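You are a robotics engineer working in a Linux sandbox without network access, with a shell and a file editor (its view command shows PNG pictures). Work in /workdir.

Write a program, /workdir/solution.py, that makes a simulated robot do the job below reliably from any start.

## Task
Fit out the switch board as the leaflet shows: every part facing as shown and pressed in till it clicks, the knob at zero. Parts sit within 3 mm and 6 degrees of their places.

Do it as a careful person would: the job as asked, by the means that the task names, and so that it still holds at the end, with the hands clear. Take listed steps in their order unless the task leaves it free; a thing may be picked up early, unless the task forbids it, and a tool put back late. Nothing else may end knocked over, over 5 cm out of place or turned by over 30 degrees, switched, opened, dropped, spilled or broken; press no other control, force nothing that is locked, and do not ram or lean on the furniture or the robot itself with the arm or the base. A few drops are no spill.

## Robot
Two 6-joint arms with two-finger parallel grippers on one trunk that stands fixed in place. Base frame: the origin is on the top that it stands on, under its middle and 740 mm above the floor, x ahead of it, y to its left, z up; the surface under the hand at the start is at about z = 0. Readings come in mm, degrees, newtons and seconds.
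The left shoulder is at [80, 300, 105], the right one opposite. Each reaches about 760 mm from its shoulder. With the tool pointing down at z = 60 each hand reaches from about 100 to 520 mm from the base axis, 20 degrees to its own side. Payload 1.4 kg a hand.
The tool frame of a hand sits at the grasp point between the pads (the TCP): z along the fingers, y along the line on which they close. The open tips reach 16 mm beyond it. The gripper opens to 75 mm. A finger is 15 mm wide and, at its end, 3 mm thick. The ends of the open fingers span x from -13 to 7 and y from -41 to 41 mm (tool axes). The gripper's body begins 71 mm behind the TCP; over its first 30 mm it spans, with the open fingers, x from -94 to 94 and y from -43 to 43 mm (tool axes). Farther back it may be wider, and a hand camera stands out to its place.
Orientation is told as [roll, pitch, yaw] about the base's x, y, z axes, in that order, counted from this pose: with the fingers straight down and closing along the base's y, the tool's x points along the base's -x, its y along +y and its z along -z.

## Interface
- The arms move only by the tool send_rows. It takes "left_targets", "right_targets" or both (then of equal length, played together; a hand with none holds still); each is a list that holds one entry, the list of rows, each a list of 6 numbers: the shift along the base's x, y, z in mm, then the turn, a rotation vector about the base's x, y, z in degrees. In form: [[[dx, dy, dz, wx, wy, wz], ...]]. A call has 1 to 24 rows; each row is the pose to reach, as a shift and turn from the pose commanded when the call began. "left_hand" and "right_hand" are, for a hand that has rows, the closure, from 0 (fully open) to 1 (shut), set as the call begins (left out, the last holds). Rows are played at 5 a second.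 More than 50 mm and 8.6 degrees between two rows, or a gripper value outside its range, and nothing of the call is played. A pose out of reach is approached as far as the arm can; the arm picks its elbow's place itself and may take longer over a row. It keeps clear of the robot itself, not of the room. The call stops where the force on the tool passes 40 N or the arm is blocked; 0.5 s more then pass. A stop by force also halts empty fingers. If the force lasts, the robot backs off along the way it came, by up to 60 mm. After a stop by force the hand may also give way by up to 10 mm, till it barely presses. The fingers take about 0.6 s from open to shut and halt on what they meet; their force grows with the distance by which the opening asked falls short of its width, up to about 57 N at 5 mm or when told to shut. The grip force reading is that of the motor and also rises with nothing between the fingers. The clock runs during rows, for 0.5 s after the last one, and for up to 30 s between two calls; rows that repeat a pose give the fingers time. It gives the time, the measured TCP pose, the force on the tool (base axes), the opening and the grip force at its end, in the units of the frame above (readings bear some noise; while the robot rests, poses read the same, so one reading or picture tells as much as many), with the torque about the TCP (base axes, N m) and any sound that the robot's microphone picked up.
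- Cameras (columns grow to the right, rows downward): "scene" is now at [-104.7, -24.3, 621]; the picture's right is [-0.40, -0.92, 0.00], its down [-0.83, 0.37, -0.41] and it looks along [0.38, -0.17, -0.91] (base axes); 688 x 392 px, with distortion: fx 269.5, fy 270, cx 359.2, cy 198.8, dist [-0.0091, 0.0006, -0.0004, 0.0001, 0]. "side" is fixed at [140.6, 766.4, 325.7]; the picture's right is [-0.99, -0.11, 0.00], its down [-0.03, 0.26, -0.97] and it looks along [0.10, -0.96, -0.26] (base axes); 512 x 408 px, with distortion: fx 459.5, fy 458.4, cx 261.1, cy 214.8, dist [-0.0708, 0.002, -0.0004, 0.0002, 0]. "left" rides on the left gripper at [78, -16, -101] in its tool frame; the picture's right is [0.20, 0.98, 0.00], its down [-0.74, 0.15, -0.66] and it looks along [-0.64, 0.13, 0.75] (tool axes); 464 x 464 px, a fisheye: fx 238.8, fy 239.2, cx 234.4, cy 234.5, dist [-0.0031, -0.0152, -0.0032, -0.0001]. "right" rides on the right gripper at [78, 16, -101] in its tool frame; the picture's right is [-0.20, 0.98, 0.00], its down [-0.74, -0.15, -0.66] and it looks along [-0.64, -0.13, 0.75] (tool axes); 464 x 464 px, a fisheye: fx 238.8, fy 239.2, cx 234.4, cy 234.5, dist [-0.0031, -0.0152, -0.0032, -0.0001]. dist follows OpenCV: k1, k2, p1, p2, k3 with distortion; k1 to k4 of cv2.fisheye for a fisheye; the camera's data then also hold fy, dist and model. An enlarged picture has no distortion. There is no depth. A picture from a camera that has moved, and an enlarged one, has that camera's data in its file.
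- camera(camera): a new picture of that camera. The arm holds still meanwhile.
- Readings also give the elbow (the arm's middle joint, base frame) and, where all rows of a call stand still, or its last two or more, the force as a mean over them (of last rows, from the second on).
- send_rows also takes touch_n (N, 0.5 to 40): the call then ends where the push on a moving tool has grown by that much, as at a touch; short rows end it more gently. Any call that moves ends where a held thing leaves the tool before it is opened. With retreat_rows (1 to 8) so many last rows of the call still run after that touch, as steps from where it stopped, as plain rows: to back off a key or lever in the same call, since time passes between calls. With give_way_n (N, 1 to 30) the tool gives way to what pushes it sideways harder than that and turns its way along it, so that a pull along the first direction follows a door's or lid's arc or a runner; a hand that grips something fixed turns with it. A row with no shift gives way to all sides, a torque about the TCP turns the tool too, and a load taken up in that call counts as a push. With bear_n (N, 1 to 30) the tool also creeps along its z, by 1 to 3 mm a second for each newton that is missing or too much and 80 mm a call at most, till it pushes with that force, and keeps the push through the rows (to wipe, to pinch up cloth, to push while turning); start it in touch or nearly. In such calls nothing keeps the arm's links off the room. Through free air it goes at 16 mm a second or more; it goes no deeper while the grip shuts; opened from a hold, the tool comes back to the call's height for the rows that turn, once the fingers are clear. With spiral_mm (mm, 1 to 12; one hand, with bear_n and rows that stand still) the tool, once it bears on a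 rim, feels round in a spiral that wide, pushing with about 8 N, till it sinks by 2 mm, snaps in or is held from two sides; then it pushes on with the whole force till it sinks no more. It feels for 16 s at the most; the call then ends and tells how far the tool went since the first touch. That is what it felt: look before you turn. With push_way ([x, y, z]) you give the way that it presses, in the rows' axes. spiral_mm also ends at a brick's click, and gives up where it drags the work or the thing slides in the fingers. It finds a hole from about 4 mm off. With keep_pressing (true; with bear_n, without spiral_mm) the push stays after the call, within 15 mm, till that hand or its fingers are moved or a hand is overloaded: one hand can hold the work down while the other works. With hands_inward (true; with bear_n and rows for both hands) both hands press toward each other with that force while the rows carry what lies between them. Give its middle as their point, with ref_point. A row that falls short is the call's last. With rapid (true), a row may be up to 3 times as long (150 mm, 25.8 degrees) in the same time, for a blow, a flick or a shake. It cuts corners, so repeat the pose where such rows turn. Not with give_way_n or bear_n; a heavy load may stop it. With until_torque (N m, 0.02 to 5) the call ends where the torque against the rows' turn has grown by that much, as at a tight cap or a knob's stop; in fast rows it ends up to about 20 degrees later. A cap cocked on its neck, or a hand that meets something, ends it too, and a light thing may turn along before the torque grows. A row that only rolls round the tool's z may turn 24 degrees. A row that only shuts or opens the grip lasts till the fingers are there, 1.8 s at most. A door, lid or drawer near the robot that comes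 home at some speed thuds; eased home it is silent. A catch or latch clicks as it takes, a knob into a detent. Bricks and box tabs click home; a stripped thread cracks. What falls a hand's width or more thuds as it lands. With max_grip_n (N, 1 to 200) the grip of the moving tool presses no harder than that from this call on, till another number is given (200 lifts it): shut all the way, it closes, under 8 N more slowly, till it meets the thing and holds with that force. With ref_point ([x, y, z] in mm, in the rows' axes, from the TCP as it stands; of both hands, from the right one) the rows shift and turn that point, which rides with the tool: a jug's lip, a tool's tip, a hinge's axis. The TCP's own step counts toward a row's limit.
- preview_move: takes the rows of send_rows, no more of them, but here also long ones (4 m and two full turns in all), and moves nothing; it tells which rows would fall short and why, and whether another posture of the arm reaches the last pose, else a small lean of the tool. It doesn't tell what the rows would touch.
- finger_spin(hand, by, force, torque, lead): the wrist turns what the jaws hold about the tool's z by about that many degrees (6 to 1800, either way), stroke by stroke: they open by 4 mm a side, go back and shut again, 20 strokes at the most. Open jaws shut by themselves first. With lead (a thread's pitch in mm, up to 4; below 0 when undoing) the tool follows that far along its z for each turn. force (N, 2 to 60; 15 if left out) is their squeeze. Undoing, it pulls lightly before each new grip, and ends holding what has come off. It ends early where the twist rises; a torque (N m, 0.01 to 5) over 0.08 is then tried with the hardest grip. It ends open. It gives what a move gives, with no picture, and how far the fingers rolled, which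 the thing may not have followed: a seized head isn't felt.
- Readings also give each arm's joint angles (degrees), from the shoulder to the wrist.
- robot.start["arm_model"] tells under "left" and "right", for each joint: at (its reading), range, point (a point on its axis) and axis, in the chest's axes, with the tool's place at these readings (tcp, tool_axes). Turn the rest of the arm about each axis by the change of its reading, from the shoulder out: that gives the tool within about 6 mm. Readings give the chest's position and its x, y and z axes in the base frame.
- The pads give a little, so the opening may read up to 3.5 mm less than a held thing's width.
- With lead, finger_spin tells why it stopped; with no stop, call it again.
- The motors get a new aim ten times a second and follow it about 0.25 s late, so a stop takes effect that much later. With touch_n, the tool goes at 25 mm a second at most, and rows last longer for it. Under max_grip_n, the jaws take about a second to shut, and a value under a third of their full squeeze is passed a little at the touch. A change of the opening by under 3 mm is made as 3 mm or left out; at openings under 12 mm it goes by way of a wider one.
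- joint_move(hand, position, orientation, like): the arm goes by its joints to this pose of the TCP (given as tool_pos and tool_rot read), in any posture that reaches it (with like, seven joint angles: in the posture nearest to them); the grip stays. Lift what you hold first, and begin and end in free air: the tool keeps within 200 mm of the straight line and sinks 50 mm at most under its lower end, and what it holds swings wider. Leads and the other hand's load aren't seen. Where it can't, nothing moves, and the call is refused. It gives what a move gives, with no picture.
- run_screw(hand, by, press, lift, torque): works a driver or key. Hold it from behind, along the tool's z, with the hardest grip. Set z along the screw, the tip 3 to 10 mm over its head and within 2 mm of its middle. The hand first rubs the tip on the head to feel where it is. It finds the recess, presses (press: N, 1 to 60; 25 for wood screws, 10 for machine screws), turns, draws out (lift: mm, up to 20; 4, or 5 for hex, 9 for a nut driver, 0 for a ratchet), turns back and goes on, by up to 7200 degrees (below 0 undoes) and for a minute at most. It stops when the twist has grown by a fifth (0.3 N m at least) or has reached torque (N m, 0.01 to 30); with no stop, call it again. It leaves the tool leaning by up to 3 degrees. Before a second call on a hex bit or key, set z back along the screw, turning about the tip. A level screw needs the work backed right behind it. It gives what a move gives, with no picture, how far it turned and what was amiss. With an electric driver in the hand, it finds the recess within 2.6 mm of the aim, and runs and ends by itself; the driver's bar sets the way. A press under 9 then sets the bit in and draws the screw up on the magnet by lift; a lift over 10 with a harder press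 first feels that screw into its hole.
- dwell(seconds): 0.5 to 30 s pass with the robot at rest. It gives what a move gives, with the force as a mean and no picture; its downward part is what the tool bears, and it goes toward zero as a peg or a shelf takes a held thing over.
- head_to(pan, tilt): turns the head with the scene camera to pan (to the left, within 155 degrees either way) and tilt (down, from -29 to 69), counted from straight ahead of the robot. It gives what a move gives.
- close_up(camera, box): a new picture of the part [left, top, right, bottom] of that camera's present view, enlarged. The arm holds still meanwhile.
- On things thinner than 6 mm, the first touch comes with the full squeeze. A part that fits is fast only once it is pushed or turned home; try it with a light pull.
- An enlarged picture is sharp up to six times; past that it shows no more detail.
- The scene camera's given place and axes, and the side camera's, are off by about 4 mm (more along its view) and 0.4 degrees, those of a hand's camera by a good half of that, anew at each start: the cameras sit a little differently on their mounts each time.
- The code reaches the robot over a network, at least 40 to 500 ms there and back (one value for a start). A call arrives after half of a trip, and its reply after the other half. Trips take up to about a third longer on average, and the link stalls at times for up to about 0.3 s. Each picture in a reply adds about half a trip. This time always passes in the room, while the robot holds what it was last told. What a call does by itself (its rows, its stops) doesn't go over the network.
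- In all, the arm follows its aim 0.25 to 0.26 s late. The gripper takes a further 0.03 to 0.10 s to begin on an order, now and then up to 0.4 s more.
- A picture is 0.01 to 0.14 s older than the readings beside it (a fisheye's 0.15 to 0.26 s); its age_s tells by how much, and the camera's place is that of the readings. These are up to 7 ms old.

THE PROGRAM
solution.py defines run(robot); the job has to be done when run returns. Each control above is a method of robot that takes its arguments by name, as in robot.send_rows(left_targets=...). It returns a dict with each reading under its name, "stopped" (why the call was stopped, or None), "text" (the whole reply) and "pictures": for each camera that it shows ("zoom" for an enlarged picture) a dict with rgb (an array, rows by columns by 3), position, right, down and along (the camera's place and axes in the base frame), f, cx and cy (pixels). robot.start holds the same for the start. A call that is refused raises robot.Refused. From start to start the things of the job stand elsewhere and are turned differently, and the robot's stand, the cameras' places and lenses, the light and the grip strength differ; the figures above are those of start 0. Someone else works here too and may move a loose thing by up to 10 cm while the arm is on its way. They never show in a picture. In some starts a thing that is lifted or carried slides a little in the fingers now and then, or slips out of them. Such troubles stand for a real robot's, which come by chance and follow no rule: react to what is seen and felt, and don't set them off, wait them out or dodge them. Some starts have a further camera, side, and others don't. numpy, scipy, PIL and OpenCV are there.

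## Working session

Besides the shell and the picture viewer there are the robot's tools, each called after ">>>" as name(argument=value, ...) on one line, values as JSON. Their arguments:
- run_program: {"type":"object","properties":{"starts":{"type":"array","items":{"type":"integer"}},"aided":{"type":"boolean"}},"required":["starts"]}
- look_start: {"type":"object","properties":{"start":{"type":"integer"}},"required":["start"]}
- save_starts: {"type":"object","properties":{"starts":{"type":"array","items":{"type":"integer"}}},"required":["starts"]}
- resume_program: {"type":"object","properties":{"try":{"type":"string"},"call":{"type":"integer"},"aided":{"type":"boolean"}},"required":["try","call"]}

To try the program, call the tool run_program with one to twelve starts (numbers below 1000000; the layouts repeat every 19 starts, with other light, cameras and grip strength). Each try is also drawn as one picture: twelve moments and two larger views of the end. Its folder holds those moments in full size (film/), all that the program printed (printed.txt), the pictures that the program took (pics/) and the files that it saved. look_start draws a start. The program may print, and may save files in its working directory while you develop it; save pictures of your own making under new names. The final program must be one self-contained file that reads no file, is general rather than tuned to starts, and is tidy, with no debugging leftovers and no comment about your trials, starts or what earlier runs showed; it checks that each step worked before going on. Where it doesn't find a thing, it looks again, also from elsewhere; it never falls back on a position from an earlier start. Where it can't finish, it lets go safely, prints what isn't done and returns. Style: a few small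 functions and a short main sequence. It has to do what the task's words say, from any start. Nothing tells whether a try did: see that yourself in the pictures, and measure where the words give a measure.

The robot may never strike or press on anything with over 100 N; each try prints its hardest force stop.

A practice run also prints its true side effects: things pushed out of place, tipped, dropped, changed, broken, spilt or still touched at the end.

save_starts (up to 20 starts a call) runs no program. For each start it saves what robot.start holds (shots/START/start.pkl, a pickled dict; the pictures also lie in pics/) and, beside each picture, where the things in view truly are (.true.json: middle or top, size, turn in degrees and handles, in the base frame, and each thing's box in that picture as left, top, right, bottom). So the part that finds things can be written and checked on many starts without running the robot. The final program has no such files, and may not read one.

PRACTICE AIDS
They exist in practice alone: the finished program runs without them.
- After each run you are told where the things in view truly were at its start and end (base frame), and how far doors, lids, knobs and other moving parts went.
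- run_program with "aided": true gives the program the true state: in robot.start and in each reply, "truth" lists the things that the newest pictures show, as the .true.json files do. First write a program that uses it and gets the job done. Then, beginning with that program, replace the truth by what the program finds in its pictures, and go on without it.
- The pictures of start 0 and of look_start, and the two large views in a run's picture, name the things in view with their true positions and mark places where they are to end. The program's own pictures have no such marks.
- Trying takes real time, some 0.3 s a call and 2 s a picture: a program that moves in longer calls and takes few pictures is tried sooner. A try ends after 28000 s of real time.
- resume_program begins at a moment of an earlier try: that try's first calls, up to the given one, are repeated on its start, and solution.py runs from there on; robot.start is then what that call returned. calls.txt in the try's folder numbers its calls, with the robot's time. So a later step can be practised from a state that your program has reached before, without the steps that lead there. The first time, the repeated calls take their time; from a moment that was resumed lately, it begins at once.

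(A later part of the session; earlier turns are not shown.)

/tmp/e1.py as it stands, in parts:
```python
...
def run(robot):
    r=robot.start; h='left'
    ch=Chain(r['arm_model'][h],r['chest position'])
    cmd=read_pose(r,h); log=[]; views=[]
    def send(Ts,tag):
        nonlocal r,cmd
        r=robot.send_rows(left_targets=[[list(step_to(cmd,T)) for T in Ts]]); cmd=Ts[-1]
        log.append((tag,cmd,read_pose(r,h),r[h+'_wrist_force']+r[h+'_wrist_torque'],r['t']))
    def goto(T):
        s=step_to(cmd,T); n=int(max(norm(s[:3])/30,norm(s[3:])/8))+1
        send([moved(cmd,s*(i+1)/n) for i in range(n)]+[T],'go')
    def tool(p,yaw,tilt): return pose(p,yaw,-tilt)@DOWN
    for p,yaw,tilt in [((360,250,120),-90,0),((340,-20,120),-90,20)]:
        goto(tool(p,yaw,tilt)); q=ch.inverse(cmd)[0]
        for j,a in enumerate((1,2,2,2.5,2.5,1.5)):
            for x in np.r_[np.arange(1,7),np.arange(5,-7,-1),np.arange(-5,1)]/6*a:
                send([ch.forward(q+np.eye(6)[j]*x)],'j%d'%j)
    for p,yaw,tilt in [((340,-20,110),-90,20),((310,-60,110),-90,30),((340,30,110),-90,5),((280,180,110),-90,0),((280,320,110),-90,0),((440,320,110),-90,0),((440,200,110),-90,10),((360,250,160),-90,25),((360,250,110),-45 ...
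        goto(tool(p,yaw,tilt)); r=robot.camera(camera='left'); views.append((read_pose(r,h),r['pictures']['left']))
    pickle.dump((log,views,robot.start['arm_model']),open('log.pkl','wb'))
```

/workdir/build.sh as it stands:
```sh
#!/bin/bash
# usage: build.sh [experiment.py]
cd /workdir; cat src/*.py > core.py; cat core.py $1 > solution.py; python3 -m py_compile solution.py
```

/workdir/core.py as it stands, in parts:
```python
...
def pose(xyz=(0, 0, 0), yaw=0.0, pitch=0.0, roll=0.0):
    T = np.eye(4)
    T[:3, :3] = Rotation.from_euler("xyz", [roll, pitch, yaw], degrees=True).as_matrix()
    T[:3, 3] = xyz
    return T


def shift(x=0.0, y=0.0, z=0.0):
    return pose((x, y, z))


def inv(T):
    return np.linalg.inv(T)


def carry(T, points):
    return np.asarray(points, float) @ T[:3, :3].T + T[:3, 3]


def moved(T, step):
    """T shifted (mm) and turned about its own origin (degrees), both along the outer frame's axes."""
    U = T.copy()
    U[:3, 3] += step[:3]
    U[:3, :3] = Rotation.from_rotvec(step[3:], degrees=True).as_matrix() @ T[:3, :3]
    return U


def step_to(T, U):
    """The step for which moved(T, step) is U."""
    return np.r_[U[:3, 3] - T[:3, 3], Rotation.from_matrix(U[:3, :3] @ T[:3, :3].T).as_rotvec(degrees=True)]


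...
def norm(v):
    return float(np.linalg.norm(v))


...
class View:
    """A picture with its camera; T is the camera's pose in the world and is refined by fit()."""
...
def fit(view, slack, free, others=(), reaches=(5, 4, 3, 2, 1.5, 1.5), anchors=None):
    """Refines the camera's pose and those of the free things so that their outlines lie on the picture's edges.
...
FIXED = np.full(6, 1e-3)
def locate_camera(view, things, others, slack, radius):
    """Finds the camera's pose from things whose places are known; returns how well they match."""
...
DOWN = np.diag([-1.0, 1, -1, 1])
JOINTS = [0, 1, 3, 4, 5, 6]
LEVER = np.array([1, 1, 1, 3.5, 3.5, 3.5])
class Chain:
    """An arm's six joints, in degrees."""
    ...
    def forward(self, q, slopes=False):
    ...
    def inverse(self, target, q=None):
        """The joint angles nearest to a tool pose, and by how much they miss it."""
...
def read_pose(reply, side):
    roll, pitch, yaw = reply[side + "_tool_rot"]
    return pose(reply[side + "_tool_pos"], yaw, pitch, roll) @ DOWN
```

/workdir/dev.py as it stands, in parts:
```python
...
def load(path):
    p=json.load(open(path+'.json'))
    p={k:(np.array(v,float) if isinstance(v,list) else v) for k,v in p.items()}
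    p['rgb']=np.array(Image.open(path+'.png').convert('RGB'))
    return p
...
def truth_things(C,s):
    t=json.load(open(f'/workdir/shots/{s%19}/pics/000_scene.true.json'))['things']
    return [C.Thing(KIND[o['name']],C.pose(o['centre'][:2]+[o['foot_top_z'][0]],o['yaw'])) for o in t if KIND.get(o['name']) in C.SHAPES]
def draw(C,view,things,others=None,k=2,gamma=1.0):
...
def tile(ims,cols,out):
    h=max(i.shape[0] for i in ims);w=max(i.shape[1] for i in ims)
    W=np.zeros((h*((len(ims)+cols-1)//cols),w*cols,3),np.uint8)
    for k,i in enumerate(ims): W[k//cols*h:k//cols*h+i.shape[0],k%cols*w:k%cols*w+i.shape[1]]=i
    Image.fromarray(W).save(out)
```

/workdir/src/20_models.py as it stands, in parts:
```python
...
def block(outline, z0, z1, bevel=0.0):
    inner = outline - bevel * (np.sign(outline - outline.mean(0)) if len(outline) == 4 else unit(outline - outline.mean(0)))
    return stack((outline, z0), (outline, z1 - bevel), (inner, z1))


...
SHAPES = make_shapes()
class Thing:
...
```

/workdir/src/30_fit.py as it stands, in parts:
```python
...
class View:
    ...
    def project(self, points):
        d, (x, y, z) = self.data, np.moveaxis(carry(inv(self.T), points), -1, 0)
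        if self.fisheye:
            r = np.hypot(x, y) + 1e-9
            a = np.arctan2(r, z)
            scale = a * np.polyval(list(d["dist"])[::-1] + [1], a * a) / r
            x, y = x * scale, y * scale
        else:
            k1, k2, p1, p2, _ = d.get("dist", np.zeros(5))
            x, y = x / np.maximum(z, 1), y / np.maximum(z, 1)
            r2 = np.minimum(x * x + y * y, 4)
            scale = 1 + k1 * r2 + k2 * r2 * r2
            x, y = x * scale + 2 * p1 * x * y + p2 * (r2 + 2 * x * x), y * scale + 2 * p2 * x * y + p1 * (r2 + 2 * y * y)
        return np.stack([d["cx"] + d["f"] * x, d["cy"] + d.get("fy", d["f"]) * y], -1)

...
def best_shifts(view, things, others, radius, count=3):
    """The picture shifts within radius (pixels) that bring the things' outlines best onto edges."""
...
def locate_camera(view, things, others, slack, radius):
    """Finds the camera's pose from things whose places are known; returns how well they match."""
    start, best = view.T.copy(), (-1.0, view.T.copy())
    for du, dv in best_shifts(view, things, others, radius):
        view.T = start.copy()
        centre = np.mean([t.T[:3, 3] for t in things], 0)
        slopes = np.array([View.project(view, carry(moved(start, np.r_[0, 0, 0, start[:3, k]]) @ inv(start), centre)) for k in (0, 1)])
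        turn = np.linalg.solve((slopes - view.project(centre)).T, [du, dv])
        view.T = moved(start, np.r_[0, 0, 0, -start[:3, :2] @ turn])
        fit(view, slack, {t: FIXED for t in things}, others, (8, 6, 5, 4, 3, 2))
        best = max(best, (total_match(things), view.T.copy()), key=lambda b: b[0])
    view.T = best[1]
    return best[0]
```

```bash
cd /workdir; sed -i "s/goto(tool(p,yaw,tilt)); r=robot.camera(camera='left'); views.append((read_pose(r,h),r\['pictures'\]\['left'\]))/goto(tool(p,yaw,tilt)); r=robot.dwell(seconds=0.5); views.append((read_pose(r,h),robot.camera(camera='left')['pictures']['left']))/" /tmp/e1.py; ./build.sh /tmp/e1.py
```

```text
(no output)
```

>>> run_program(starts=[26])

```text
start 26: the program ran to its end; ended at 309 s after 326 calls; force stops 0; side effects: none; picture: runs/007_start26/film.png
truly, at the start (base frame, mm): surface box middle [340.0, -20.0, 19.0], turned -90.0 degrees; switch module middle [440.0, 333.0, 23.0], turned -90.0 degrees; switch module middle [440.0, 289.0, 23.0], turned -90.0 degrees; switch module middle [440.0, 245.0, 23.0], turned -90.0 degrees; switch module middle [440.0, 201.0, 23.0], turned -90.0 degrees; switch module middle [440.0, 157.0, 23.0], turned -90.0 degrees; fan regulator module middle [360.0, 201.0, 26.0], turned -90.0 degrees; socket module middle [360.0, 325.0, 21.0], turned -90.0 degrees; fuse module middle [280.0, 291.0, 21.0], turned -90.0 degrees; pilot lamp module middle [280.0, 335.0, 22.0], turned -90.0 degrees; geyser switch module middle [360.0, 263.0, 23.0], turned -90.0 degrees; cover plate middle [347.0, -334.0, 28.0], turned -91.0 degrees; regulator knob middle [465.0, -335.0, 13.0], turned -91.0 degrees; fuse carrier middle [280.0, 245.0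, 21.0], turned -90.0 degrees; night lamp middle [280.0, 175.0, 32.0], turned -90.0 degrees; module tray middle [360.0, 245.0, 11.0], turned -90.0 degrees
truly, at the end (base frame, mm): surface box middle [340.0, -20.0, 19.0], turned -90.0 degrees; switch module middle [440.0, 333.0, 23.0], turned -90.0 degrees; switch module middle [440.0, 289.0, 23.0], turned -90.0 degrees; switch module middle [440.0, 245.0, 23.0], turned -90.0 degrees; switch module middle [440.0, 201.0, 23.0], turned -90.0 degrees; switch module middle [440.0, 157.0, 23.0], turned -90.0 degrees; fan regulator module middle [360.0, 201.0, 26.0], turned -90.0 degrees; socket module middle [360.0, 325.0, 21.0], turned -90.0 degrees; fuse module middle [280.0, 291.0, 21.0], turned -90.0 degrees; pilot lamp module middle [280.0, 335.0, 22.0], turned -90.0 degrees; geyser switch module middle [360.0, 263.0, 23.0], turned -90.0 degrees; cover plate middle [347.0, -334.0, 28.0], turned -91.0 degrees; regulator knob middle [465.0, -335.0, 13.0], turned -91.0 degrees; fuse carrier middle [280.0, 245.0, 21.0], turned -90.0 degrees; night lamp middle [280.0, 175.0, 32.0], turned -90.0 degrees; cover plate tray middle [367.0, -334.0, 12.0], turned -91.0 degrees
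```

```bash
cd /workdir; ls runs/007*; python3 -c "import matplotlib; print(matplotlib.__version__)"
```

```text
calls.txt
film
film.png
log.pkl
pics
printed.txt
solution.pyTraceback (most recent call last):
  File "<string>", line 1, in <module>
    import matplotlib; print(matplotlib.__version__)
    ^^^^^^^^^^^^^^^^^
ModuleNotFoundError: No module named 'matplotlib'
```

```bash
cd /workdir; cat > /tmp/a.py <<'EOF'
import sys,time,pickle; sys.path.insert(0,'/workdir')
from dev import *
import core as C
from scipy.optimize import least_squares
np.set_printoptions(precision=2,suppress=True,linewidth=190)
log,views,am=pickle.load(open('runs/007_start26/log.pkl','rb'))
ch=C.Chain(am['left'],[0,0,105])
im=np.full((600,1800,3),255,np.uint8)
seg=-1;last=None;S={}
for tag,cmd,rd,F,t in log:
    if tag=='go': last=tag; continue
    if last=='go': seg+=1
    last=tag; j=int(tag[1])
    qc=ch.inverse(cmd)[0]; q=ch.inverse(rd)[0]; J=ch.forward(q,True)[1]
    tau=np.degrees(J[:3].T)@F[:3]/1000+J[3:].T@F[3:]
    S.setdefault((seg,j),[]).append((qc[j],q[j],tau[j]))
for (seg,j),v in S.items():
    v=np.array(v); c0=v[-1,0]; a=np.ptp(v[:,0])/2
    e=v[:,0]-v[:,1]; k=np.polyfit(np.radians(e),v[:,2],1)
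    print(seg,j,'err',e.min().round(2),e.max().round(2),'tau',v[:,2].min().round(2),v[:,2].max().round(2),'kp',k)
    pts=np.c_[150+j*300+(v[:,0]-c0)/a*130,150+seg*300-(v[:,1]-c0)/a*130].astype(np.int32)
    cv2.polylines(im,[pts],False,(0,0,0)); [cv2.circle(im,tuple(map(int,p)),3,(255,0,0),-1) for p in pts]
    cv2.line(im,(20+j*300,280+seg*300),(280+j*300,20+seg*300),(0,200,0))
Image.fromarray(im).save('pics/m1.png')
D=[]
for rd,p in views:
    v=C.View(p); T0=v.T.copy(); th=[t for t in truth_things(C,7)]
    m=C.locate_camera(v,th,th,np.array([8,8,8,4,4,4.]),30); C.fit(v,np.array([8,8,8,4,4,4.]),{t:C.FIXED for t in th})
    M=C.inv(rd)@T0; q=ch.inverse(rd)[0]; true=v.T@C.inv(M)
    print(round(m,2),q.round(0),C.step_to(rd,true),ch.inverse(true,q)[0]-q)
    D.append((q,M,v.T))
def res(x):
    return np.concatenate([C.step_to(ch.forward(q+x[:6])@C.moved(M,x[6:12]),T)*[1,1,1,3,3,3] for q,M,T in D]+[x[:6]/5,x[6:9]/3,x[9:12]/.3])
r=least_squares(res,np.zeros(12)); print(r.x); print(res(r.x)[:6*len(D)].reshape(-1,6)/[1,1,1,3,3,3])
print(D[0][1])
EOF
python3 /tmp/a.py
```

```text
0 0 err -0.66 0.5 tau -0.4 0.48 kp [-25.54   0.15]
0 1 err -1.59 0.93 tau -0.62 0.3 kp [ 1.64 -0.16]
0 2 err -1.22 0.77 tau -1.04 2.01 kp [-74.76   0.24]
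0 3 err -1.29 0.99 tau -0.61 0.48 kp [-7.56 -0.09]
0 4 err -1.13 1.13 tau -0.19 0.24 kp [-5.15 -0.  ]
0 5 err -1.09 0.94 tau -0.13 0.1 kp [-2.44 -0.01]
1 0 err -0.64 0.42 tau -0.55 0.71 kp [-32.48   0.1 ]
1 1 err -1.81 1.72 tau -0.45 1.03 kp [3.76 0.17]
1 2 err -1.62 0.63 tau -1.78 2.55 kp [-107.49   -0.4 ]
1 3 err -1.08 1.16 tau -0.72 0.78 kp [ 0.53 -0.23]
1 4 err -1.41 0.68 tau -0.18 0.28 kp [-5.14 -0.  ]
1 5 err -0.83 0.86 tau -0.16 0.12 kp [-3.88 -0.02]
0.13 [ 47.  28.  72.  65.  76. -41.] [ 51.7  196.75 147.53 -58.26 -68.28 112.36] [   0.75  -39.81   63.54 -113.02   94.3    43.75]
0.14 [ 51.  24.  82.  52.  73. -35.] [ 1.91 -8.87 17.56 -7.47  1.06 -0.41] [-1.7  -2.95  2.32 -4.64 -5.93  0.5 ]
0.64 [ 47.  30.  69.  77.  86. -42.] [ 2.73  8.69 -6.96  3.65  1.74 -0.86] [-0.55  2.92 -2.49  3.52  1.16 -1.46]
0.55 [ 38.   3. 106.  73.  89. -52.] [ 1.78  7.98 -4.83  2.35  2.32 -0.97] [-1.11  2.25 -0.75  1.79  0.56 -2.05]
0.49 [  7. -10. 118.  73.  90. -83.] [-0.18 -0.16 -5.71  0.39  3.41 -0.9 ] [ 0.07  3.14 -1.16  1.45  0.01 -0.83]
0.52 [  4.  23.  81.  76.  90. -85.] [ 0.85 -2.07 -4.64  0.24  3.47 -0.83] [ 0.3   3.57 -3.95  3.86 -0.02 -0.53]
0.54 [ 16.  26.  73.  77.  81. -74.] [ 0.1   4.86 -4.96  1.33  2.91 -0.53] [-0.47  3.05 -3.34  3.61  0.43 -1.03]
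0.67 [  4.   7.  88.  82.  66. -86.] [-0.39 -0.32 -6.12  0.26  3.27 -0.79] [ 0.09  3.04 -2.11  2.66  0.04 -0.76]
0.53 [ 13.  14.  92.  75.  89. -32.] [ 0.47  3.97 -3.22  0.58  3.14 -0.64] [-0.66  2.87 -2.37  2.71 -0.09 -1.3 ]
0.57 [ 9. 16. 90. 74. 89.  7.] [ 0.55  1.45 -2.82  0.64  3.   -1.03] [-0.02  3.02 -2.7   2.76  0.22 -1.04]
0.55 [ 17.  10. 100.  71.  89. -72.] [ 0.    3.05 -5.35  1.82  3.4  -0.55] [-0.09  3.34 -2.35  2.79  0.79 -0.61]
0.73 [ 43.  34.  63.  73.  80. -46.] [ 3.72 10.28 -8.07  4.27  1.82 -0.59] [-0.58  3.86 -4.49  5.1   1.68 -1.46]
[-0.69  0.91  0.41  0.38  6.48  5.74 -8.37 12.71  5.   -3.18 -8.45 -0.29]
[[ -6.16   1.62   6.05 -54.25 -64.8  103.06]
 [ -5.59  -3.44   4.91  -4.12   4.83 -10.51]
 [ -1.89   3.21   0.98   6.35   8.85  -7.73]
 [  1.04   4.63  -2.22   4.34   9.01  -7.16]
 [  6.21  -1.05  -8.34   1.69   6.52  -7.4 ]
 [  7.61  -4.43  -4.9    1.73   6.24  -7.33]
 [  2.7   -0.41  -3.19   2.88   6.11  -7.73]
 [  4.04  -5.15  -7.32   1.72   3.32  -8.59]
 [ -2.13  -1.01   3.49  -2.97  11.67  -6.67]
 [ -4.7  -10.17  12.43  -9.6   11.    -6.87]
 [  4.07  -1.38  -4.36   3.03   7.81  -6.97]
 [ -0.74   3.13   1.48   6.94   7.53  -8.47]]
[[   0.2    -0.74   -0.64   78.5 ]
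 [   0.98    0.15    0.13  -15.71]
 [   0.     -0.66    0.75 -102.33]
 [   0.      0.      0.      1.  ]]
```

View /workdir/pics/m1.png

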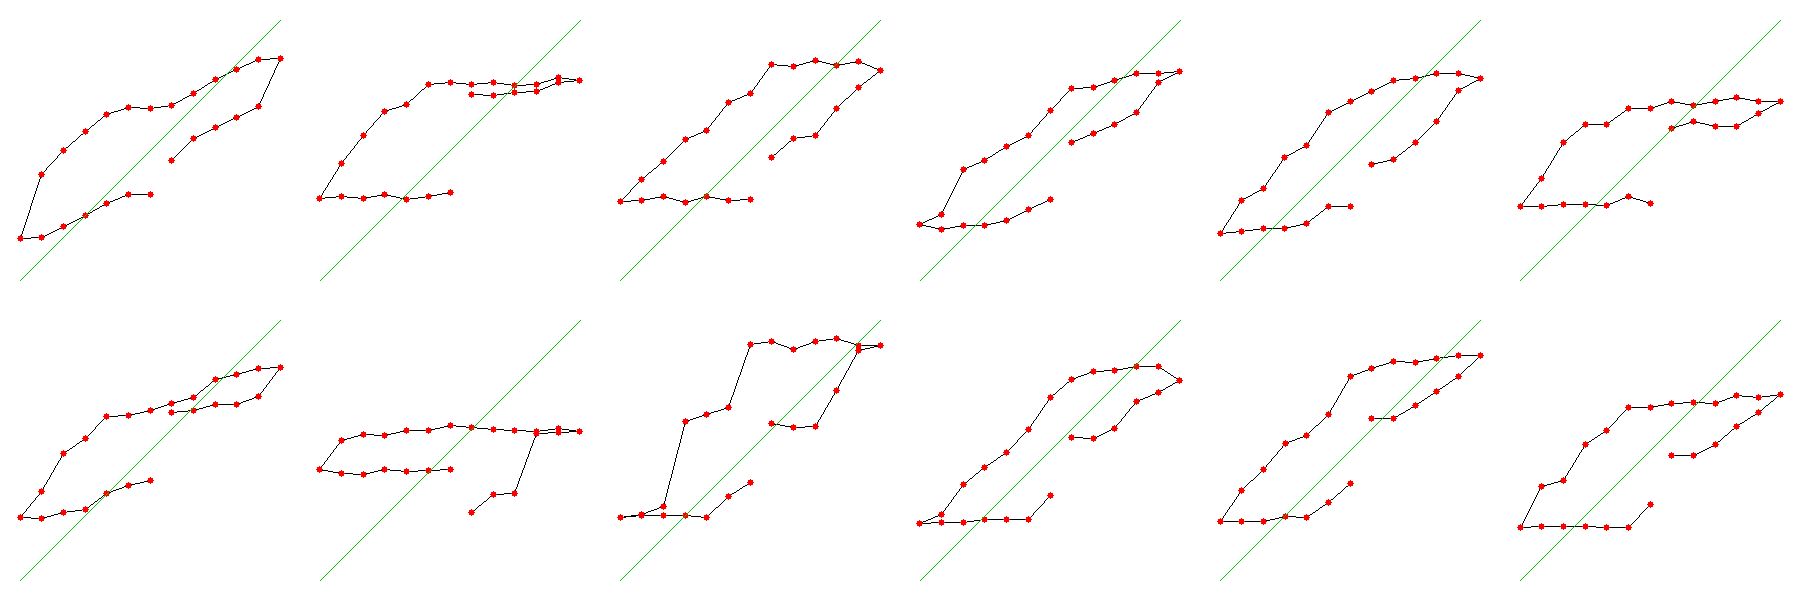

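```bash
cd /workdir; cat > /tmp/a.py <<'EOF'
import sys,time,pickle; sys.path.insert(0,'/workdir')
from dev import *
import core as C
from scipy.optimize import least_squares
np.set_printoptions(precision=2,suppress=True,linewidth=190)
log,views,am=pickle.load(open('runs/007_start26/log.pkl','rb'))
ch=C.Chain(am['left'],[0,0,105])
D=[];ims=[]
for rd,p in views:
    v=C.View(p); T0=v.T.copy(); th=[t for t in truth_things(C,7)]
    M=C.inv(rd)@T0; q=ch.inverse(rd)[0]
    v.T=ch.forward(q+[0,3.2,-2.8,3,0,-.7])@M
    m=C.locate_camera(v,th,th,np.array([8,8,8,4,4,4.]),20); C.fit(v,np.array([8,8,8,4,4,4.]),{t:C.FIXED for t in th})
    true=v.T@C.inv(M)
    print(round(m,2),q.round(0),C.step_to(rd,true),ch.inverse(true,q)[0]-q)
    D.append((q,M,v.T)); ims.append(draw(C,v,th))
tile(ims[:2],2,'pics/m1.png')
def res(x):
    return np.concatenate([C.step_to(ch.forward(q+x[:6])@C.moved(M,x[6:12]),T)*[1,1,1,3,3,3] for q,M,T in D]+[x[:6]/5,x[6:9]/3,x[9:12]/.3])
r=least_squares(res,np.zeros(12)); print(r.x); print(res(r.x)[:6*len(D)].reshape(-1,6)/[1,1,1,3,3,3])
EOF
python3 /tmp/a.py
```

```text
0.14 [ 47.  28.  72.  65.  76. -41.] [-127.81   99.65   -8.06   30.04   39.78  -58.77] [  9.91  11.03 -35.4   22.62   1.8  -50.86]
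0.15 [ 51.  24.  82.  52.  73. -35.] [-9.4  -2.18 -8.52  0.44  3.8  -4.53] [-0.17  2.64 -2.26  3.55 -4.18 -3.65]
0.64 [ 47.  30.  69.  77.  86. -42.] [ 2.74  8.7  -6.96  3.64  1.74 -0.86] [-0.55  2.92 -2.49  3.52  1.15 -1.47]
0.54 [ 38.   3. 106.  73.  89. -52.] [ 1.79  7.98 -4.82  2.35  2.33 -0.97] [-1.11  2.25 -0.75  1.79  0.56 -2.05]
0.49 [  7. -10. 118.  73.  90. -83.] [-0.18 -0.16 -5.7   0.39  3.41 -0.9 ] [ 0.07  3.14 -1.16  1.46  0.01 -0.83]
0.53 [  4.  23.  81.  76.  90. -85.] [ 0.85 -2.07 -4.63  0.24  3.47 -0.83] [ 0.3   3.57 -3.95  3.86 -0.02 -0.53]
0.54 [ 16.  26.  73.  77.  81. -74.] [ 0.1   4.85 -4.97  1.33  2.92 -0.53] [-0.47  3.05 -3.34  3.61  0.43 -1.03]
0.67 [  4.   7.  88.  82.  66. -86.] [-0.38 -0.32 -6.12  0.26  3.27 -0.79] [ 0.09  3.03 -2.11  2.66  0.04 -0.76]
0.52 [ 13.  14.  92.  75.  89. -32.] [ 0.28  3.6  -3.02  0.88  3.02 -0.61] [-0.44  2.8  -2.3   2.65  0.21 -1.05]
0.57 [ 9. 16. 90. 74. 89.  7.] [ 0.55  1.45 -2.82  0.65  3.   -1.02] [-0.02  3.02 -2.7   2.76  0.22 -1.03]
0.55 [ 17.  10. 100.  71.  89. -72.] [ 0.    3.05 -5.35  1.82  3.4  -0.55] [-0.09  3.34 -2.35  2.79  0.79 -0.61]
0.67 [ 43.  34.  63.  73.  80. -46.] [ 3.73 10.28 -8.07  4.27  1.82 -0.59] [-0.58  3.86 -4.5   5.11  1.68 -1.47]
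[ 0.52  2.07 -1.22  2.13 -3.27 -3.72  4.28 -0.98 -5.72  3.18  4.61  0.02]
[[ -3.84  -2.11  -6.84  24.74  34.92 -52.47]
 [  1.76  -4.13  -1.92  -4.52  -1.1    2.2 ]
 [  3.32   2.93   1.79  -0.88  -5.4    3.89]
 [  0.91   4.76  -1.85  -1.35  -5.1    3.36]
 [ -2.41  -0.12  -2.3   -1.19  -2.91   3.52]
 [ -1.18  -0.49   4.38  -1.29  -2.69   3.57]
 [ -1.3    4.93   5.26  -0.98  -3.16   4.39]
 [ -3.24   1.38   1.36  -1.17  -1.07   4.56]
 [  3.3   -0.14  -1.21   2.33  -6.02   3.63]
 [  9.38  -0.26  -6.37   6.48  -5.18   3.  ]
 [ -1.17   1.16   1.78  -0.29  -3.47   3.84]
 [  4.35   4.22   5.17  -0.08  -4.62   4.77]]
```

View /workdir/pics/m1.png

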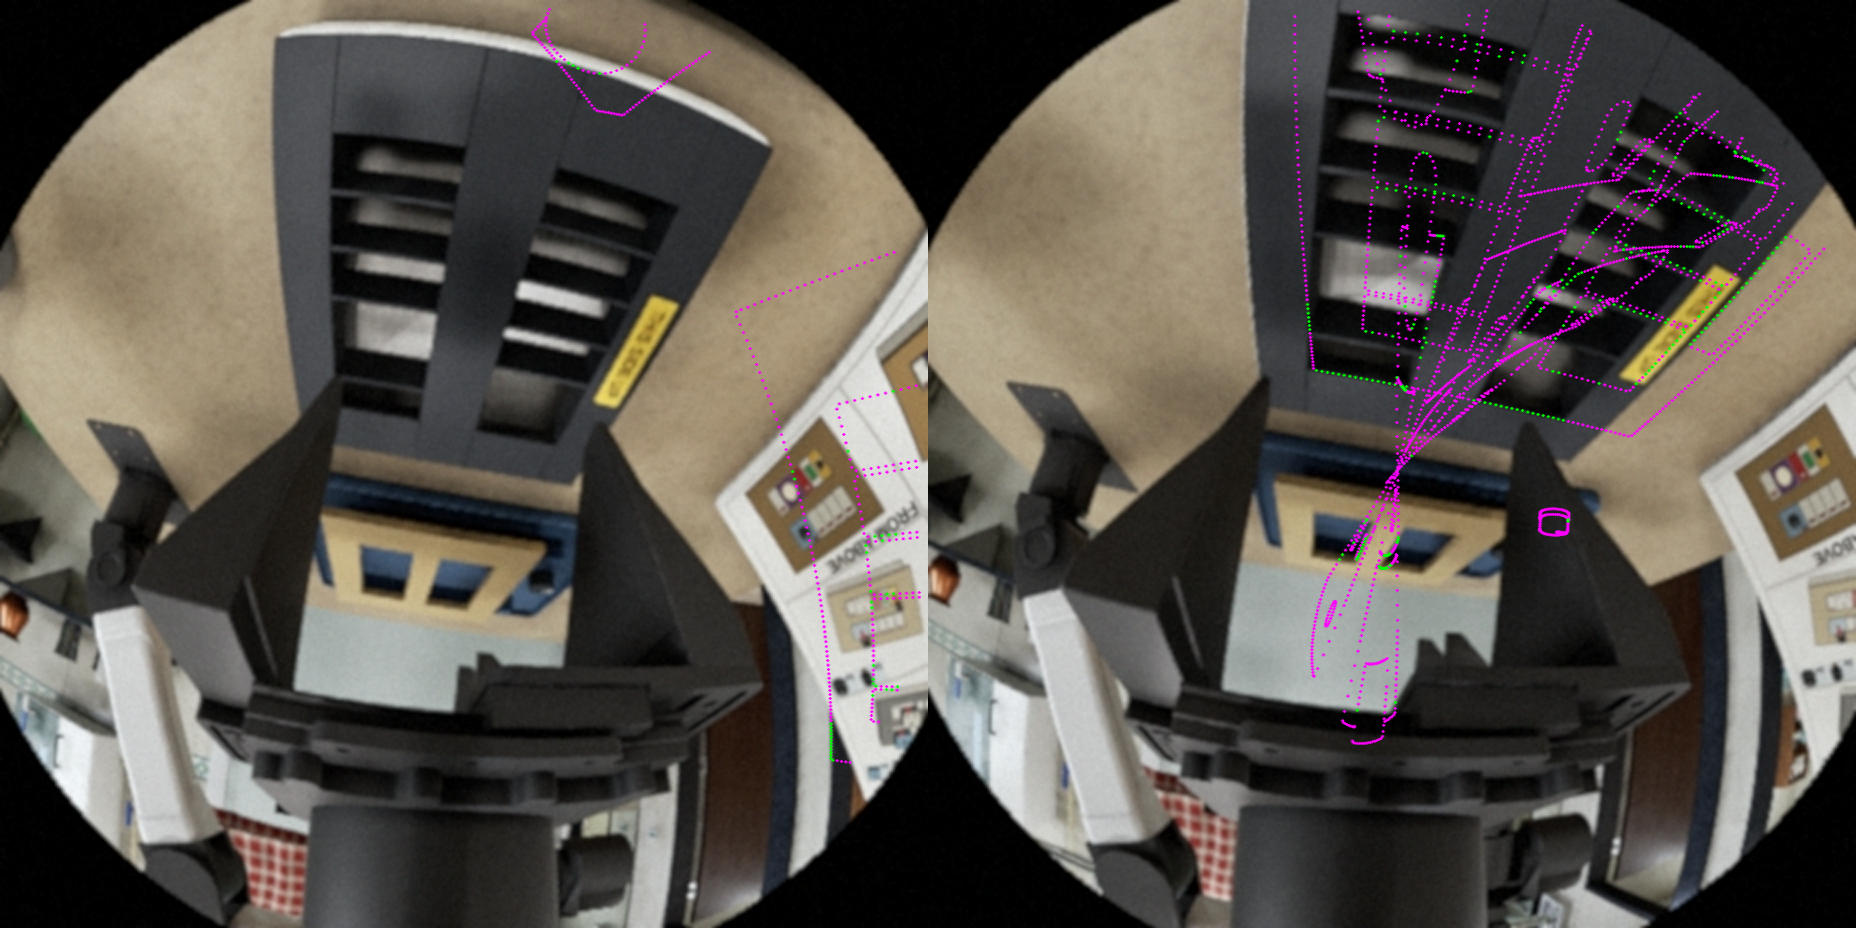

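```bash
cd /workdir; python3 - <<'EOF'
s=open('src/30_fit.py').read()
s=s.replace("a = np.arctan2(r, z)\n","a = np.minimum(np.arctan2(r, z), 1.35)\n")
s=s.replace("""    for du, dv in best_shifts(view, things, others, radius):
        view.T = start.copy()
        centre = np.mean([t.T[:3, 3] for t in things], 0)
        slopes = np.array([View.project(view, carry(moved(start, np.r_[0, 0, 0, start[:3, k]]) @ inv(start), centre)) for k in (0, 1)])
        turn = np.linalg.solve((slopes - view.project(centre)).T, [du, dv])
        view.T = moved(start, np.r_[0, 0, 0, -start[:3, :2] @ turn])
""","""    for du, dv in best_shifts(view, things, others, radius):
        view.T = moved(start, np.r_[0, 0, 0, start[:3, :2] @ np.degrees([dv, -du]) / view.data["f"]])
""")
open('src/30_fit.py','w').write(s)
EOF
./build.sh; cat >> /tmp/a.py <<'EOF'
def grav(q):
    T,J=ch.forward(q,True); return T,J
def feats(q):
    a2=np.radians(q[1]); a3=np.radians(q[1]+q[2]-90); a4=np.radians(q[1]+q[2]+q[3]-180)
    return np.sin(a2),np.cos(a3),np.sin(a4)
def model(x,q):
    s2,c3,s4=feats(q); d=x[:6].copy(); d[1]+=x[12]*s2+x[13]*c3; d[2]+=x[14]*c3; d[3]+=x[15]*s4; d[4]+=x[16]*np.cos(np.radians(q[4]))
    return ch.forward(q+d)
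def res(x):
    return np.concatenate([C.step_to(C.moved(model(x,q),np.r_[x[17:20],0,0,0])@C.moved(M,x[6:12]),T)*[1,1,1,3,3,3] for q,M,T in D]+[x[:6]/5,x[6:9]/3,x[9:12]/.3,x[12:17]/5,x[17:]/5])
r=least_squares(res,np.zeros(20)); print(r.x); print(res(r.x)[:6*len(D)].reshape(-1,6)/[1,1,1,3,3,3])
EOF
python3 /tmp/a.py
```

```text
0.77 [ 47.  28.  72.  65.  76. -41.] [  3.11  10.59 -10.79   4.18   1.82  -0.73] [-0.69  3.29 -2.98  4.39  1.17 -1.77]
0.71 [ 51.  24.  82.  52.  73. -35.] [  4.92  12.54 -14.79   4.7    1.43  -0.57] [-0.9   3.23 -2.46  4.39  1.23 -2.11]
0.64 [ 47.  30.  69.  77.  86. -42.] [ 2.74  8.7  -6.95  3.64  1.74 -0.86] [-0.55  2.92 -2.5   3.52  1.16 -1.46]
0.55 [ 38.   3. 106.  73.  89. -52.] [ 1.79  7.98 -4.82  2.35  2.33 -0.97] [-1.11  2.25 -0.75  1.79  0.56 -2.05]
0.49 [  7. -10. 118.  73.  90. -83.] [-0.18 -0.16 -5.7   0.39  3.41 -0.9 ] [ 0.07  3.14 -1.16  1.46  0.   -0.83]
0.53 [  4.  23.  81.  76.  90. -85.] [ 0.85 -2.07 -4.63  0.24  3.47 -0.83] [ 0.3   3.57 -3.95  3.86 -0.02 -0.53]
0.54 [ 16.  26.  73.  77.  81. -74.] [ 0.11  4.85 -4.97  1.33  2.91 -0.53] [-0.47  3.05 -3.34  3.61  0.43 -1.03]
0.67 [  4.   7.  88.  82.  66. -86.] [-0.38 -0.32 -6.12  0.26  3.27 -0.79] [ 0.09  3.04 -2.11  2.66  0.04 -0.76]
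0.52 [ 13.  14.  92.  75.  89. -32.] [ 0.28  3.6  -3.02  0.88  3.02 -0.61] [-0.44  2.79 -2.3   2.65  0.21 -1.05]
0.57 [ 9. 16. 90. 74. 89.  7.] [ 0.56  1.45 -2.82  0.64  3.01 -1.03] [-0.02  3.02 -2.71  2.76  0.22 -1.04]
0.55 [ 17.  10. 100.  71.  89. -72.] [ 0.    3.05 -5.35  1.82  3.4  -0.55] [-0.09  3.34 -2.35  2.79  0.79 -0.61]
0.73 [ 43.  34.  63.  73.  80. -46.] [ 3.72 10.28 -8.07  4.27  1.81 -0.59] [-0.57  3.85 -4.48  5.1   1.68 -1.47]
[-0.25  1.85  0.47  1.28  0.31 -1.16 -2.05  4.31 -6.36 -0.12  0.31 -0.1 ]
[[ 0.45  1.75  1.04  1.04  0.06 -0.1 ]
 [ 1.83  2.17 -0.64  1.41 -0.   -0.06]
 [-0.32  1.87  1.    0.5  -0.27 -0.09]
 [ 0.43  4.15 -2.76 -0.37 -0.23 -0.12]
 [ 1.37 -0.23 -4.45 -0.62 -0.01 -0.04]
 [ 2.41 -2.47  1.71 -0.63  0.02  0.01]
 [ 0.02  1.34  2.39 -0.28 -0.17  0.25]
 [-0.38 -3.27 -1.58 -0.57  0.24 -0.1 ]
 [ 0.39 -2.26 -0.28 -0.52 -0.55  0.23]
 [ 3.88 -6.48 -0.21 -0.31 -0.81 -0.2 ]
 [ 1.08 -0.38 -0.52  0.23  0.15  0.28]
 [ 0.94  1.65  3.57  1.26 -0.24  0.08]]
[ 0.02  0.83  0.86  2.26  0.42 -0.85 -0.27  0.59  1.22 -0.17 -0.02 -0.01 -0.23 -0.28  0.01 -2.68  1.43 11.07 -1.95  0.57]
[[-0.04 -0.71 -0.74  0.58 -0.1  -0.16]
 [ 1.42 -0.46 -2.1   0.63 -0.31 -0.19]
 [-1.77 -1.02 -0.41  0.56 -0.21 -0.06]
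 [-1.2   1.51 -0.74 -0.16 -0.12 -0.09]
 [ 0.23  0.09 -1.   -0.42 -0.03 -0.01]
 [ 1.4  -1.18  1.32 -0.41  0.05  0.05]
 [-0.48  2.1   1.31 -0.3  -0.21  0.28]
 [-0.16 -0.27 -0.81 -0.94  0.09 -0.05]
 [-0.29  1.06  0.51 -0.45 -0.25  0.27]
 [ 1.11 -0.2   0.7  -0.47 -0.47 -0.14]
 [-0.03 -0.58  0.56  0.42  0.24  0.31]
 [ 0.24 -0.43  1.43  1.02 -0.36  0.07]]
```

```bash
cd /workdir; cat > src/50_hand.py <<'EOF'
# ---------------------------------------------------------------- hands

SAG = np.array([0, 2.8, -2.3, 2.9, 0, 0])
BACK_OFF = np.array([2.0, 4.5, 4.0, -4.0, 3.5, 3.0])


class Hand:
    """An arm with its gripper and camera. Poses are true ones; sightings tell how the readings differ from them."""

    def __init__(self, robot, side):
        self.robot, self.side = robot, side
        self.chain = Chain(robot.start["arm_model"][side], robot.start["chest position"])
        self.q, self.sightings, self.travel = self.chain.q0, [], 0.0
        self.reading = self.command = read_pose(robot.start, side)
        self.note(robot.start)
        self.mount = inv(self.reading) @ View(robot.start["pictures"][side]).T
        self.lag = np.sign(BACK_OFF) * [0.3, 1.0, 0.8, 0.8, 0.8, 0.7]
        self.held, self.grip = None, None

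    def note(self, reply):
        was, self.reading = self.reading, read_pose(reply, self.side)
        self.travel += norm(step_to(was, self.reading) * LEVER)
        self.q = self.chain.inverse(self.reading, np.array(reply[self.side + "_joint angles"])[JOINTS])[0]
        self.width, self.force, self.reply = reply[self.side + "_width"], np.array(reply[self.side + "_wrist_force"]), reply

    def _traits(self, reading):
        q = self.chain.inverse(reading, self.q)[0]
        J = self.chain.forward(q, True)[1]
        return q, J, self.travel, step_to(self.chain.forward(q), self.chain.forward(q + SAG))

    def error(self, reading):
        """The step from a read pose to the true one, by a Gaussian process over the sightings."""
        def covariance(a, b):
            near = np.exp(-0.5 * np.sum(((a[0] - b[0]) / [50, 35, 35, 35, 40, 90]) ** 2))
            recent = np.exp(-abs(a[2] - b[2]) / 150 - 0.5 * np.sum(((a[0] - b[0]) / 25) ** 2))
            return a[1] @ b[1].T + np.diag(np.array([16, 16, 16, 1, 1, 1]) * (1 + 0.5 * near + 0.08 * recent))
        here, past = self._traits(reading), self.sightings[-24:]
        if not past:
            return here[3]
        K = np.block([[covariance(a, b) for b, _ in past] for a, _ in past]) + np.diag([0.02, 0.02, 0.02, 0.002, 0.002, 0.002] * len(past))
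        return here[3] + np.hstack([covariance(here, b) for b, _ in past]) @ np.linalg.solve(K, np.concatenate([e - a[3] for a, e in past]))

    def sighted(self, T):
        self.sightings.append((self._traits(self.reading), step_to(self.reading, T)))

    @property
    def T(self):
        return moved(self.reading, self.error(self.reading))

    def as_read(self, T):
        reading = T
        for _ in range(3):
            reading = moved(reading, step_to(moved(reading, self.error(reading)), T))
        return reading

    def send(self, commands, width=None, **options):
        if width is not None:
            options[self.side + "_hand"] = float(np.clip(1 - width / 75, 0, 1))
        options[self.side + "_targets"] = [[step_to(self.command, T).round(3).tolist() for T in commands]]
        self.note(self.robot.send_rows(**options))
        self.command = commands[-1]
        return self.reply

    def path(self, start, end, pace=40.0):
        step = step_to(start, end)
        n = int(max(norm(step[:3]) / pace, norm(step[3:]) / 8)) + 1
        return [moved(start, step * (i + 1) / n) for i in range(n)]

    def go(self, *targets, width=None):
        commands = [self.command]
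        for T in targets:
            commands += self.path(commands[-1], self.as_read(T))
        for i in range(1, len(commands), 24):
            self.send(commands[i:i + 24], width)

    def home_in(self, T, width=None):
        """One approach in which every joint comes from the same side, so that its friction holds it back alike each time."""
        goal = self.as_read(T)
        q = self.chain.inverse(goal, self.q)[0]
        first, *rest = [self.chain.forward(q + self.lag - k * BACK_OFF) for k in (1, 1, 0.7, 0.4, 0.15, 0, 0)]
        self.send(self.path(self.command, first) + rest, width)
        self.lag = self.lag + np.clip(q - self.q, -3, 3)
        return step_to(self.reading, goal)


EOF
cat > /tmp/e1.py <<'EOF'
KIND={'surface box':'box','switch module':'switch','fan regulator module':'regulator','socket module':'socket','fuse module':'fuse','pilot lamp module':'pilot','geyser switch module':'geyser','cover plate':'cover','regulator knob':'knob','fuse carrier':'carrier','night lamp':'lamp'}
import pickle
np.set_printoptions(precision=2,suppress=True,linewidth=190)
def run(robot):
    th=[Thing(KIND[o['name']],pose(o['centre'][:2]+[o['foot_top_z'][0]],o['yaw'])) for o in robot.start['truth'] if KIND.get(o['name']) in SHAPES]
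    L,R=Hand(robot,'left'),Hand(robot,'right'); shots=[]
    def look(h):
        v=View(robot.camera(camera=h.side)['pictures'][h.side]); v.T=h.T@h.mount; T0=h.T
        m=locate_camera(v,th,th,np.array([8,8,8,4,4,4.]),20); fit(v,np.array([8,8,8,4,4,4.]),{t:FIXED for t in th})
        h.sighted(v.T@inv(h.mount)); print('look',round(m,2),step_to(T0,v.T@inv(h.mount)))
    def tool(p,yaw,tilt): return pose(p,yaw,-tilt)@DOWN
    def zoom(cam,P,half,tag):
        p=robot.camera(camera=cam)['pictures'][cam]; v=View(p)
        if cam in('left','right'): h=L if cam=='left' else R; v.T=h.T@h.mount
        u,w=v.project(np.array(P,float)); k=.57 if cam=='scene' else .8 if cam=='side' else 1
        z=robot.close_up(camera=cam,box=[u-half,w-half*k,u+half,w+half*k])['pictures']['zoom']; shots.append((tag,p,z,L.T,L.width,R.T))
    for T in (tool((360,250,110),-90,0),tool((370,-30,110),-90,25)):
        L.go(T); look(L)
        for i in range(6): print('home',L.home_in(T@shift(*np.random.uniform(-1,1,3))),L.lag)
        look(L)
        q=L.chain.inverse(L.as_read(T),L.q)[0]; off=np.zeros(6); A=np.array([.6,1.5,-1.3,1.2,1.2,1.0])
        for i in range(4):
            L.send([L.chain.forward(q+off+A*a*s) for a,s in zip(np.linspace(2.2,.7,14),[1,-1]*7)]+[L.chain.forward(q+off)]*2)
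            print('dither',step_to(L.reading,L.chain.forward(q)),q-L.q); off+=q-L.q
    t=th[5]; th=[x for x in th]
    t=[x for x in th if x.kind=='geyser'][0]
    G_=t.T@shift(0,0,36)@DOWN
    L.go(shift(0,0,70)@G_,width=62); look(L)
    for i in range(2): print(L.home_in(shift(0,0,30)@G_))
    look(L); print(L.home_in(shift(0,0,25)@G_))
    L.send(L.path(L.command,shift(0,0,-25)@L.command,8)); print(step_to(L.T,G_)); look(L)
    zoom('left',L.T[:3,3],70,'pre')
    r=L.send([L.command]*4,width=0); print(L.width,r['left_gripper_force'])
    zoom('left',L.T[:3,3],70,'grip')
    th.remove(t)
    L.go(shift(0,0,70)@G_)
    zoom('left',L.T[:3,3],70,'lift')
    L.go(tool((230,0,110),-90,0)); 
    zoom('scene',L.T[:3,3]+[0,0,10],57,'a')
    R.go(tool((230,-130,130),90,30)); zoom('right',L.T[:3,3],45,'b'); zoom('right',L.T[:3,3]+[0,0,30],100,'b')
    L.go(tool((230,0,110),0,0)); zoom('right',L.T[:3,3],45,'c'); zoom('right',L.T[:3,3]+[0,0,30],100,'c');  zoom('scene',L.T[:3,3]+[0,0,10],57,'d')
    pickle.dump(shots,open('shots.pkl','wb'))
EOF
./build.sh /tmp/e1.py
```

```text
(no output)
```

>>> run_program(starts=[7], aided=true)

```text
start 7: the program ran to its end; ended at 99 s after 57 calls; force stops 0; side effects: none; picture: runs/008_start7/film.png
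truly, at the start (base frame, mm): surface box middle [340.0, -20.0, 19.0], turned -90.0 degrees; switch module middle [440.0, 333.0, 23.0], turned -90.0 degrees; switch module middle [440.0, 289.0, 23.0], turned -90.0 degrees; switch module middle [440.0, 245.0, 23.0], turned -90.0 degrees; switch module middle [440.0, 201.0, 23.0], turned -90.0 degrees; switch module middle [440.0, 157.0, 23.0], turned -90.0 degrees; fan regulator module middle [360.0, 201.0, 26.0], turned -90.0 degrees; socket module middle [360.0, 325.0, 21.0], turned -90.0 degrees; fuse module middle [280.0, 291.0, 21.0], turned -90.0 degrees; pilot lamp module middle [280.0, 335.0, 22.0], turned -90.0 degrees; geyser switch module middle [360.0, 263.0, 23.0], turned -90.0 degrees; cover plate middle [347.0, -334.0, 28.0], turned -91.0 degrees; regulator knob middle [465.0, -335.0, 13.0], turned -91.0 degrees; fuse carrier middle [280.0, 245.0, 21.0], turned -90.0 degrees; night lamp middle [280.0, 175.0, 32.0], turned -90.0 degrees; module tray middle [360.0, 245.0, 11.0], turned -90.0 degrees
truly, at the end (base frame, mm): surface box middle [340.0, -20.0, 19.0], turned -90.0 degrees; switch module middle [440.0, 333.0, 23.0], turned -90.0 degrees; switch module middle [440.0, 289.0, 23.0], turned -90.0 degrees; switch module middle [440.0, 245.0, 23.0], turned -90.0 degrees; switch module middle [440.0, 201.0, 23.0], turned -90.0 degrees; switch module middle [440.0, 157.0, 23.0], turned -90.0 degrees; fan regulator module middle [360.0, 201.0, 26.0], turned -90.0 degrees; socket module middle [360.0, 325.0, 21.0], turned -90.0 degrees; fuse module middle [280.0, 291.0, 21.0], turned -90.0 degrees; pilot lamp module middle [280.0, 335.0, 22.0], turned -90.0 degrees; geyser switch module middle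 [331.0, 253.0, 15.0], turned -117.0 degrees; cover plate middle [347.0, -334.0, 28.0], turned -91.0 degrees; regulator knob middle [465.0, -335.0, 13.0], turned -91.0 degrees; fuse carrier middle [280.0, 245.0, 21.0], turned -90.0 degrees; night lamp middle [280.0, 175.0, 32.0], turned -90.0 degrees; cover plate tray middle [367.0, -334.0, 12.0], turned -91.0 degrees
look 0.61 [ 2.24  9.15  0.34  0.7   0.2  -0.76]
home [-0.03 -0.55 -0.04  0.25  0.03 -0.23] [ 0.53  1.1   0.73 -0.72  1.03  0.68]
home [-2.11 -0.72  0.56 -0.05 -0.07 -0.03] [ 0.77  0.63  1.13 -0.74  1.02  0.89]
home [ 2.07  0.74  0.45 -0.25 -0.17  0.37] [ 0.41  0.83  0.78 -0.83  0.84  0.91]
home [-0.36 -0.87 -0.34  0.15  0.03 -0.34] [ 0.66  0.84  0.86 -0.85  0.97  0.82]
home [ 0.27  0.51 -0.35  0.05  0.33 -0.05] [ 0.52  1.16  0.58 -0.55  0.9   0.64]
home [ 0.52  2.04  0.84 -0.15  0.03  0.36] [ 0.05  1.15  0.38 -0.36  0.74  0.53]
look 0.6 [-0.33  1.14  0.8  -0.11  0.03  0.22]
dither [ 0.11 -0.53  2.43 -0.34 -0.4  -0.23] [-0.02 -0.45 -0.07  0.04 -0.21 -0.23]
dither [0.01 0.27 0.23 0.05 0.1  0.05] [-0.04  0.09 -0.15  0.18  0.02  0.01]
dither [ 0.81 -0.33  0.43  0.05 -0.1   0.16] [ 0.05  0.14 -0.24  0.02  0.1   0.21]
dither [-0.79  0.77 -1.27  0.05  0.1   0.05] [-0.08 -0.09  0.39 -0.19  0.01 -0.03]
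look 0.79 [ 0.31  4.57 -0.84  1.37 -0.09 -0.12]
home [-1.69 -3.12 -2.9  -0.01 -0.06 -0.04] [ 0.52  1.26  0.9  -1.16  0.95  0.94]
home [ 0.42  0.38  0.64 -0.09  0.11  0.06] [ 0.39  1.28  0.73 -1.    0.79  0.93]
home [-0.57  0.79 -0.94  0.2  -0.14 -0.09] [ 0.46  1.08  1.2  -1.2   1.    0.81]
home [ 0.28 -0.69  2.13 -0.49 -0.05  0.06] [ 0.38  0.87  1.17 -1.37  0.71  0.92]
home [ 0.57  0.42 -1.43  0.22  0.12  0.06] [ 0.32  1.11  1.06 -1.26  0.78  0.89]
home [-2.13 -0.4   0.2   0.22  0.11 -0.24] [ 0.57  1.08  1.   -0.93  0.85  0.87]
look 0.8 [ 0.08  1.77 -0.59  0.08  0.02 -0.09]
dither [ 0.51 -1.99  7.31 -0.87 -0.5  -0.21] [ 0.02 -0.42 -0.76  0.24 -0.31 -0.08]
dither [-0.19  0.01  1.81 -0.27 -0.06 -0.15] [-0.05 -0.23 -0.    0.03 -0.21 -0.14]
dither [ 0.41 -0.19 -1.79  0.23  0.1   0.05] [ 0.02  0.32 -0.14  0.05  0.11  0.03]
dither [ 0.61  1.11 -4.79  0.33  0.28  0.25] [-0.13  0.22  0.65 -0.47  0.08  0.1 ]
look 0.58 [ 0.51 -1.02 -0.72 -0.02 -0.19 -0.45]
[ 0.91 -0.66  3.1  -0.08 -0.4  -0.17]
[ 1.16  2.33 -1.17  0.11  0.28  0.36]
look 0.5 [ 0.09  0.4   0.72 -0.11 -0.11  0.43]
[-1.83 -1.07  0.4  -0.06 -0.13  0.01]
[-0.28 -8.36 -9.77 -2.33 -0.07 -0.06]
look 0.44 [ 0.57  1.24  1.12  0.89 -0.05 -0.2 ]
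0.0 38.8
```

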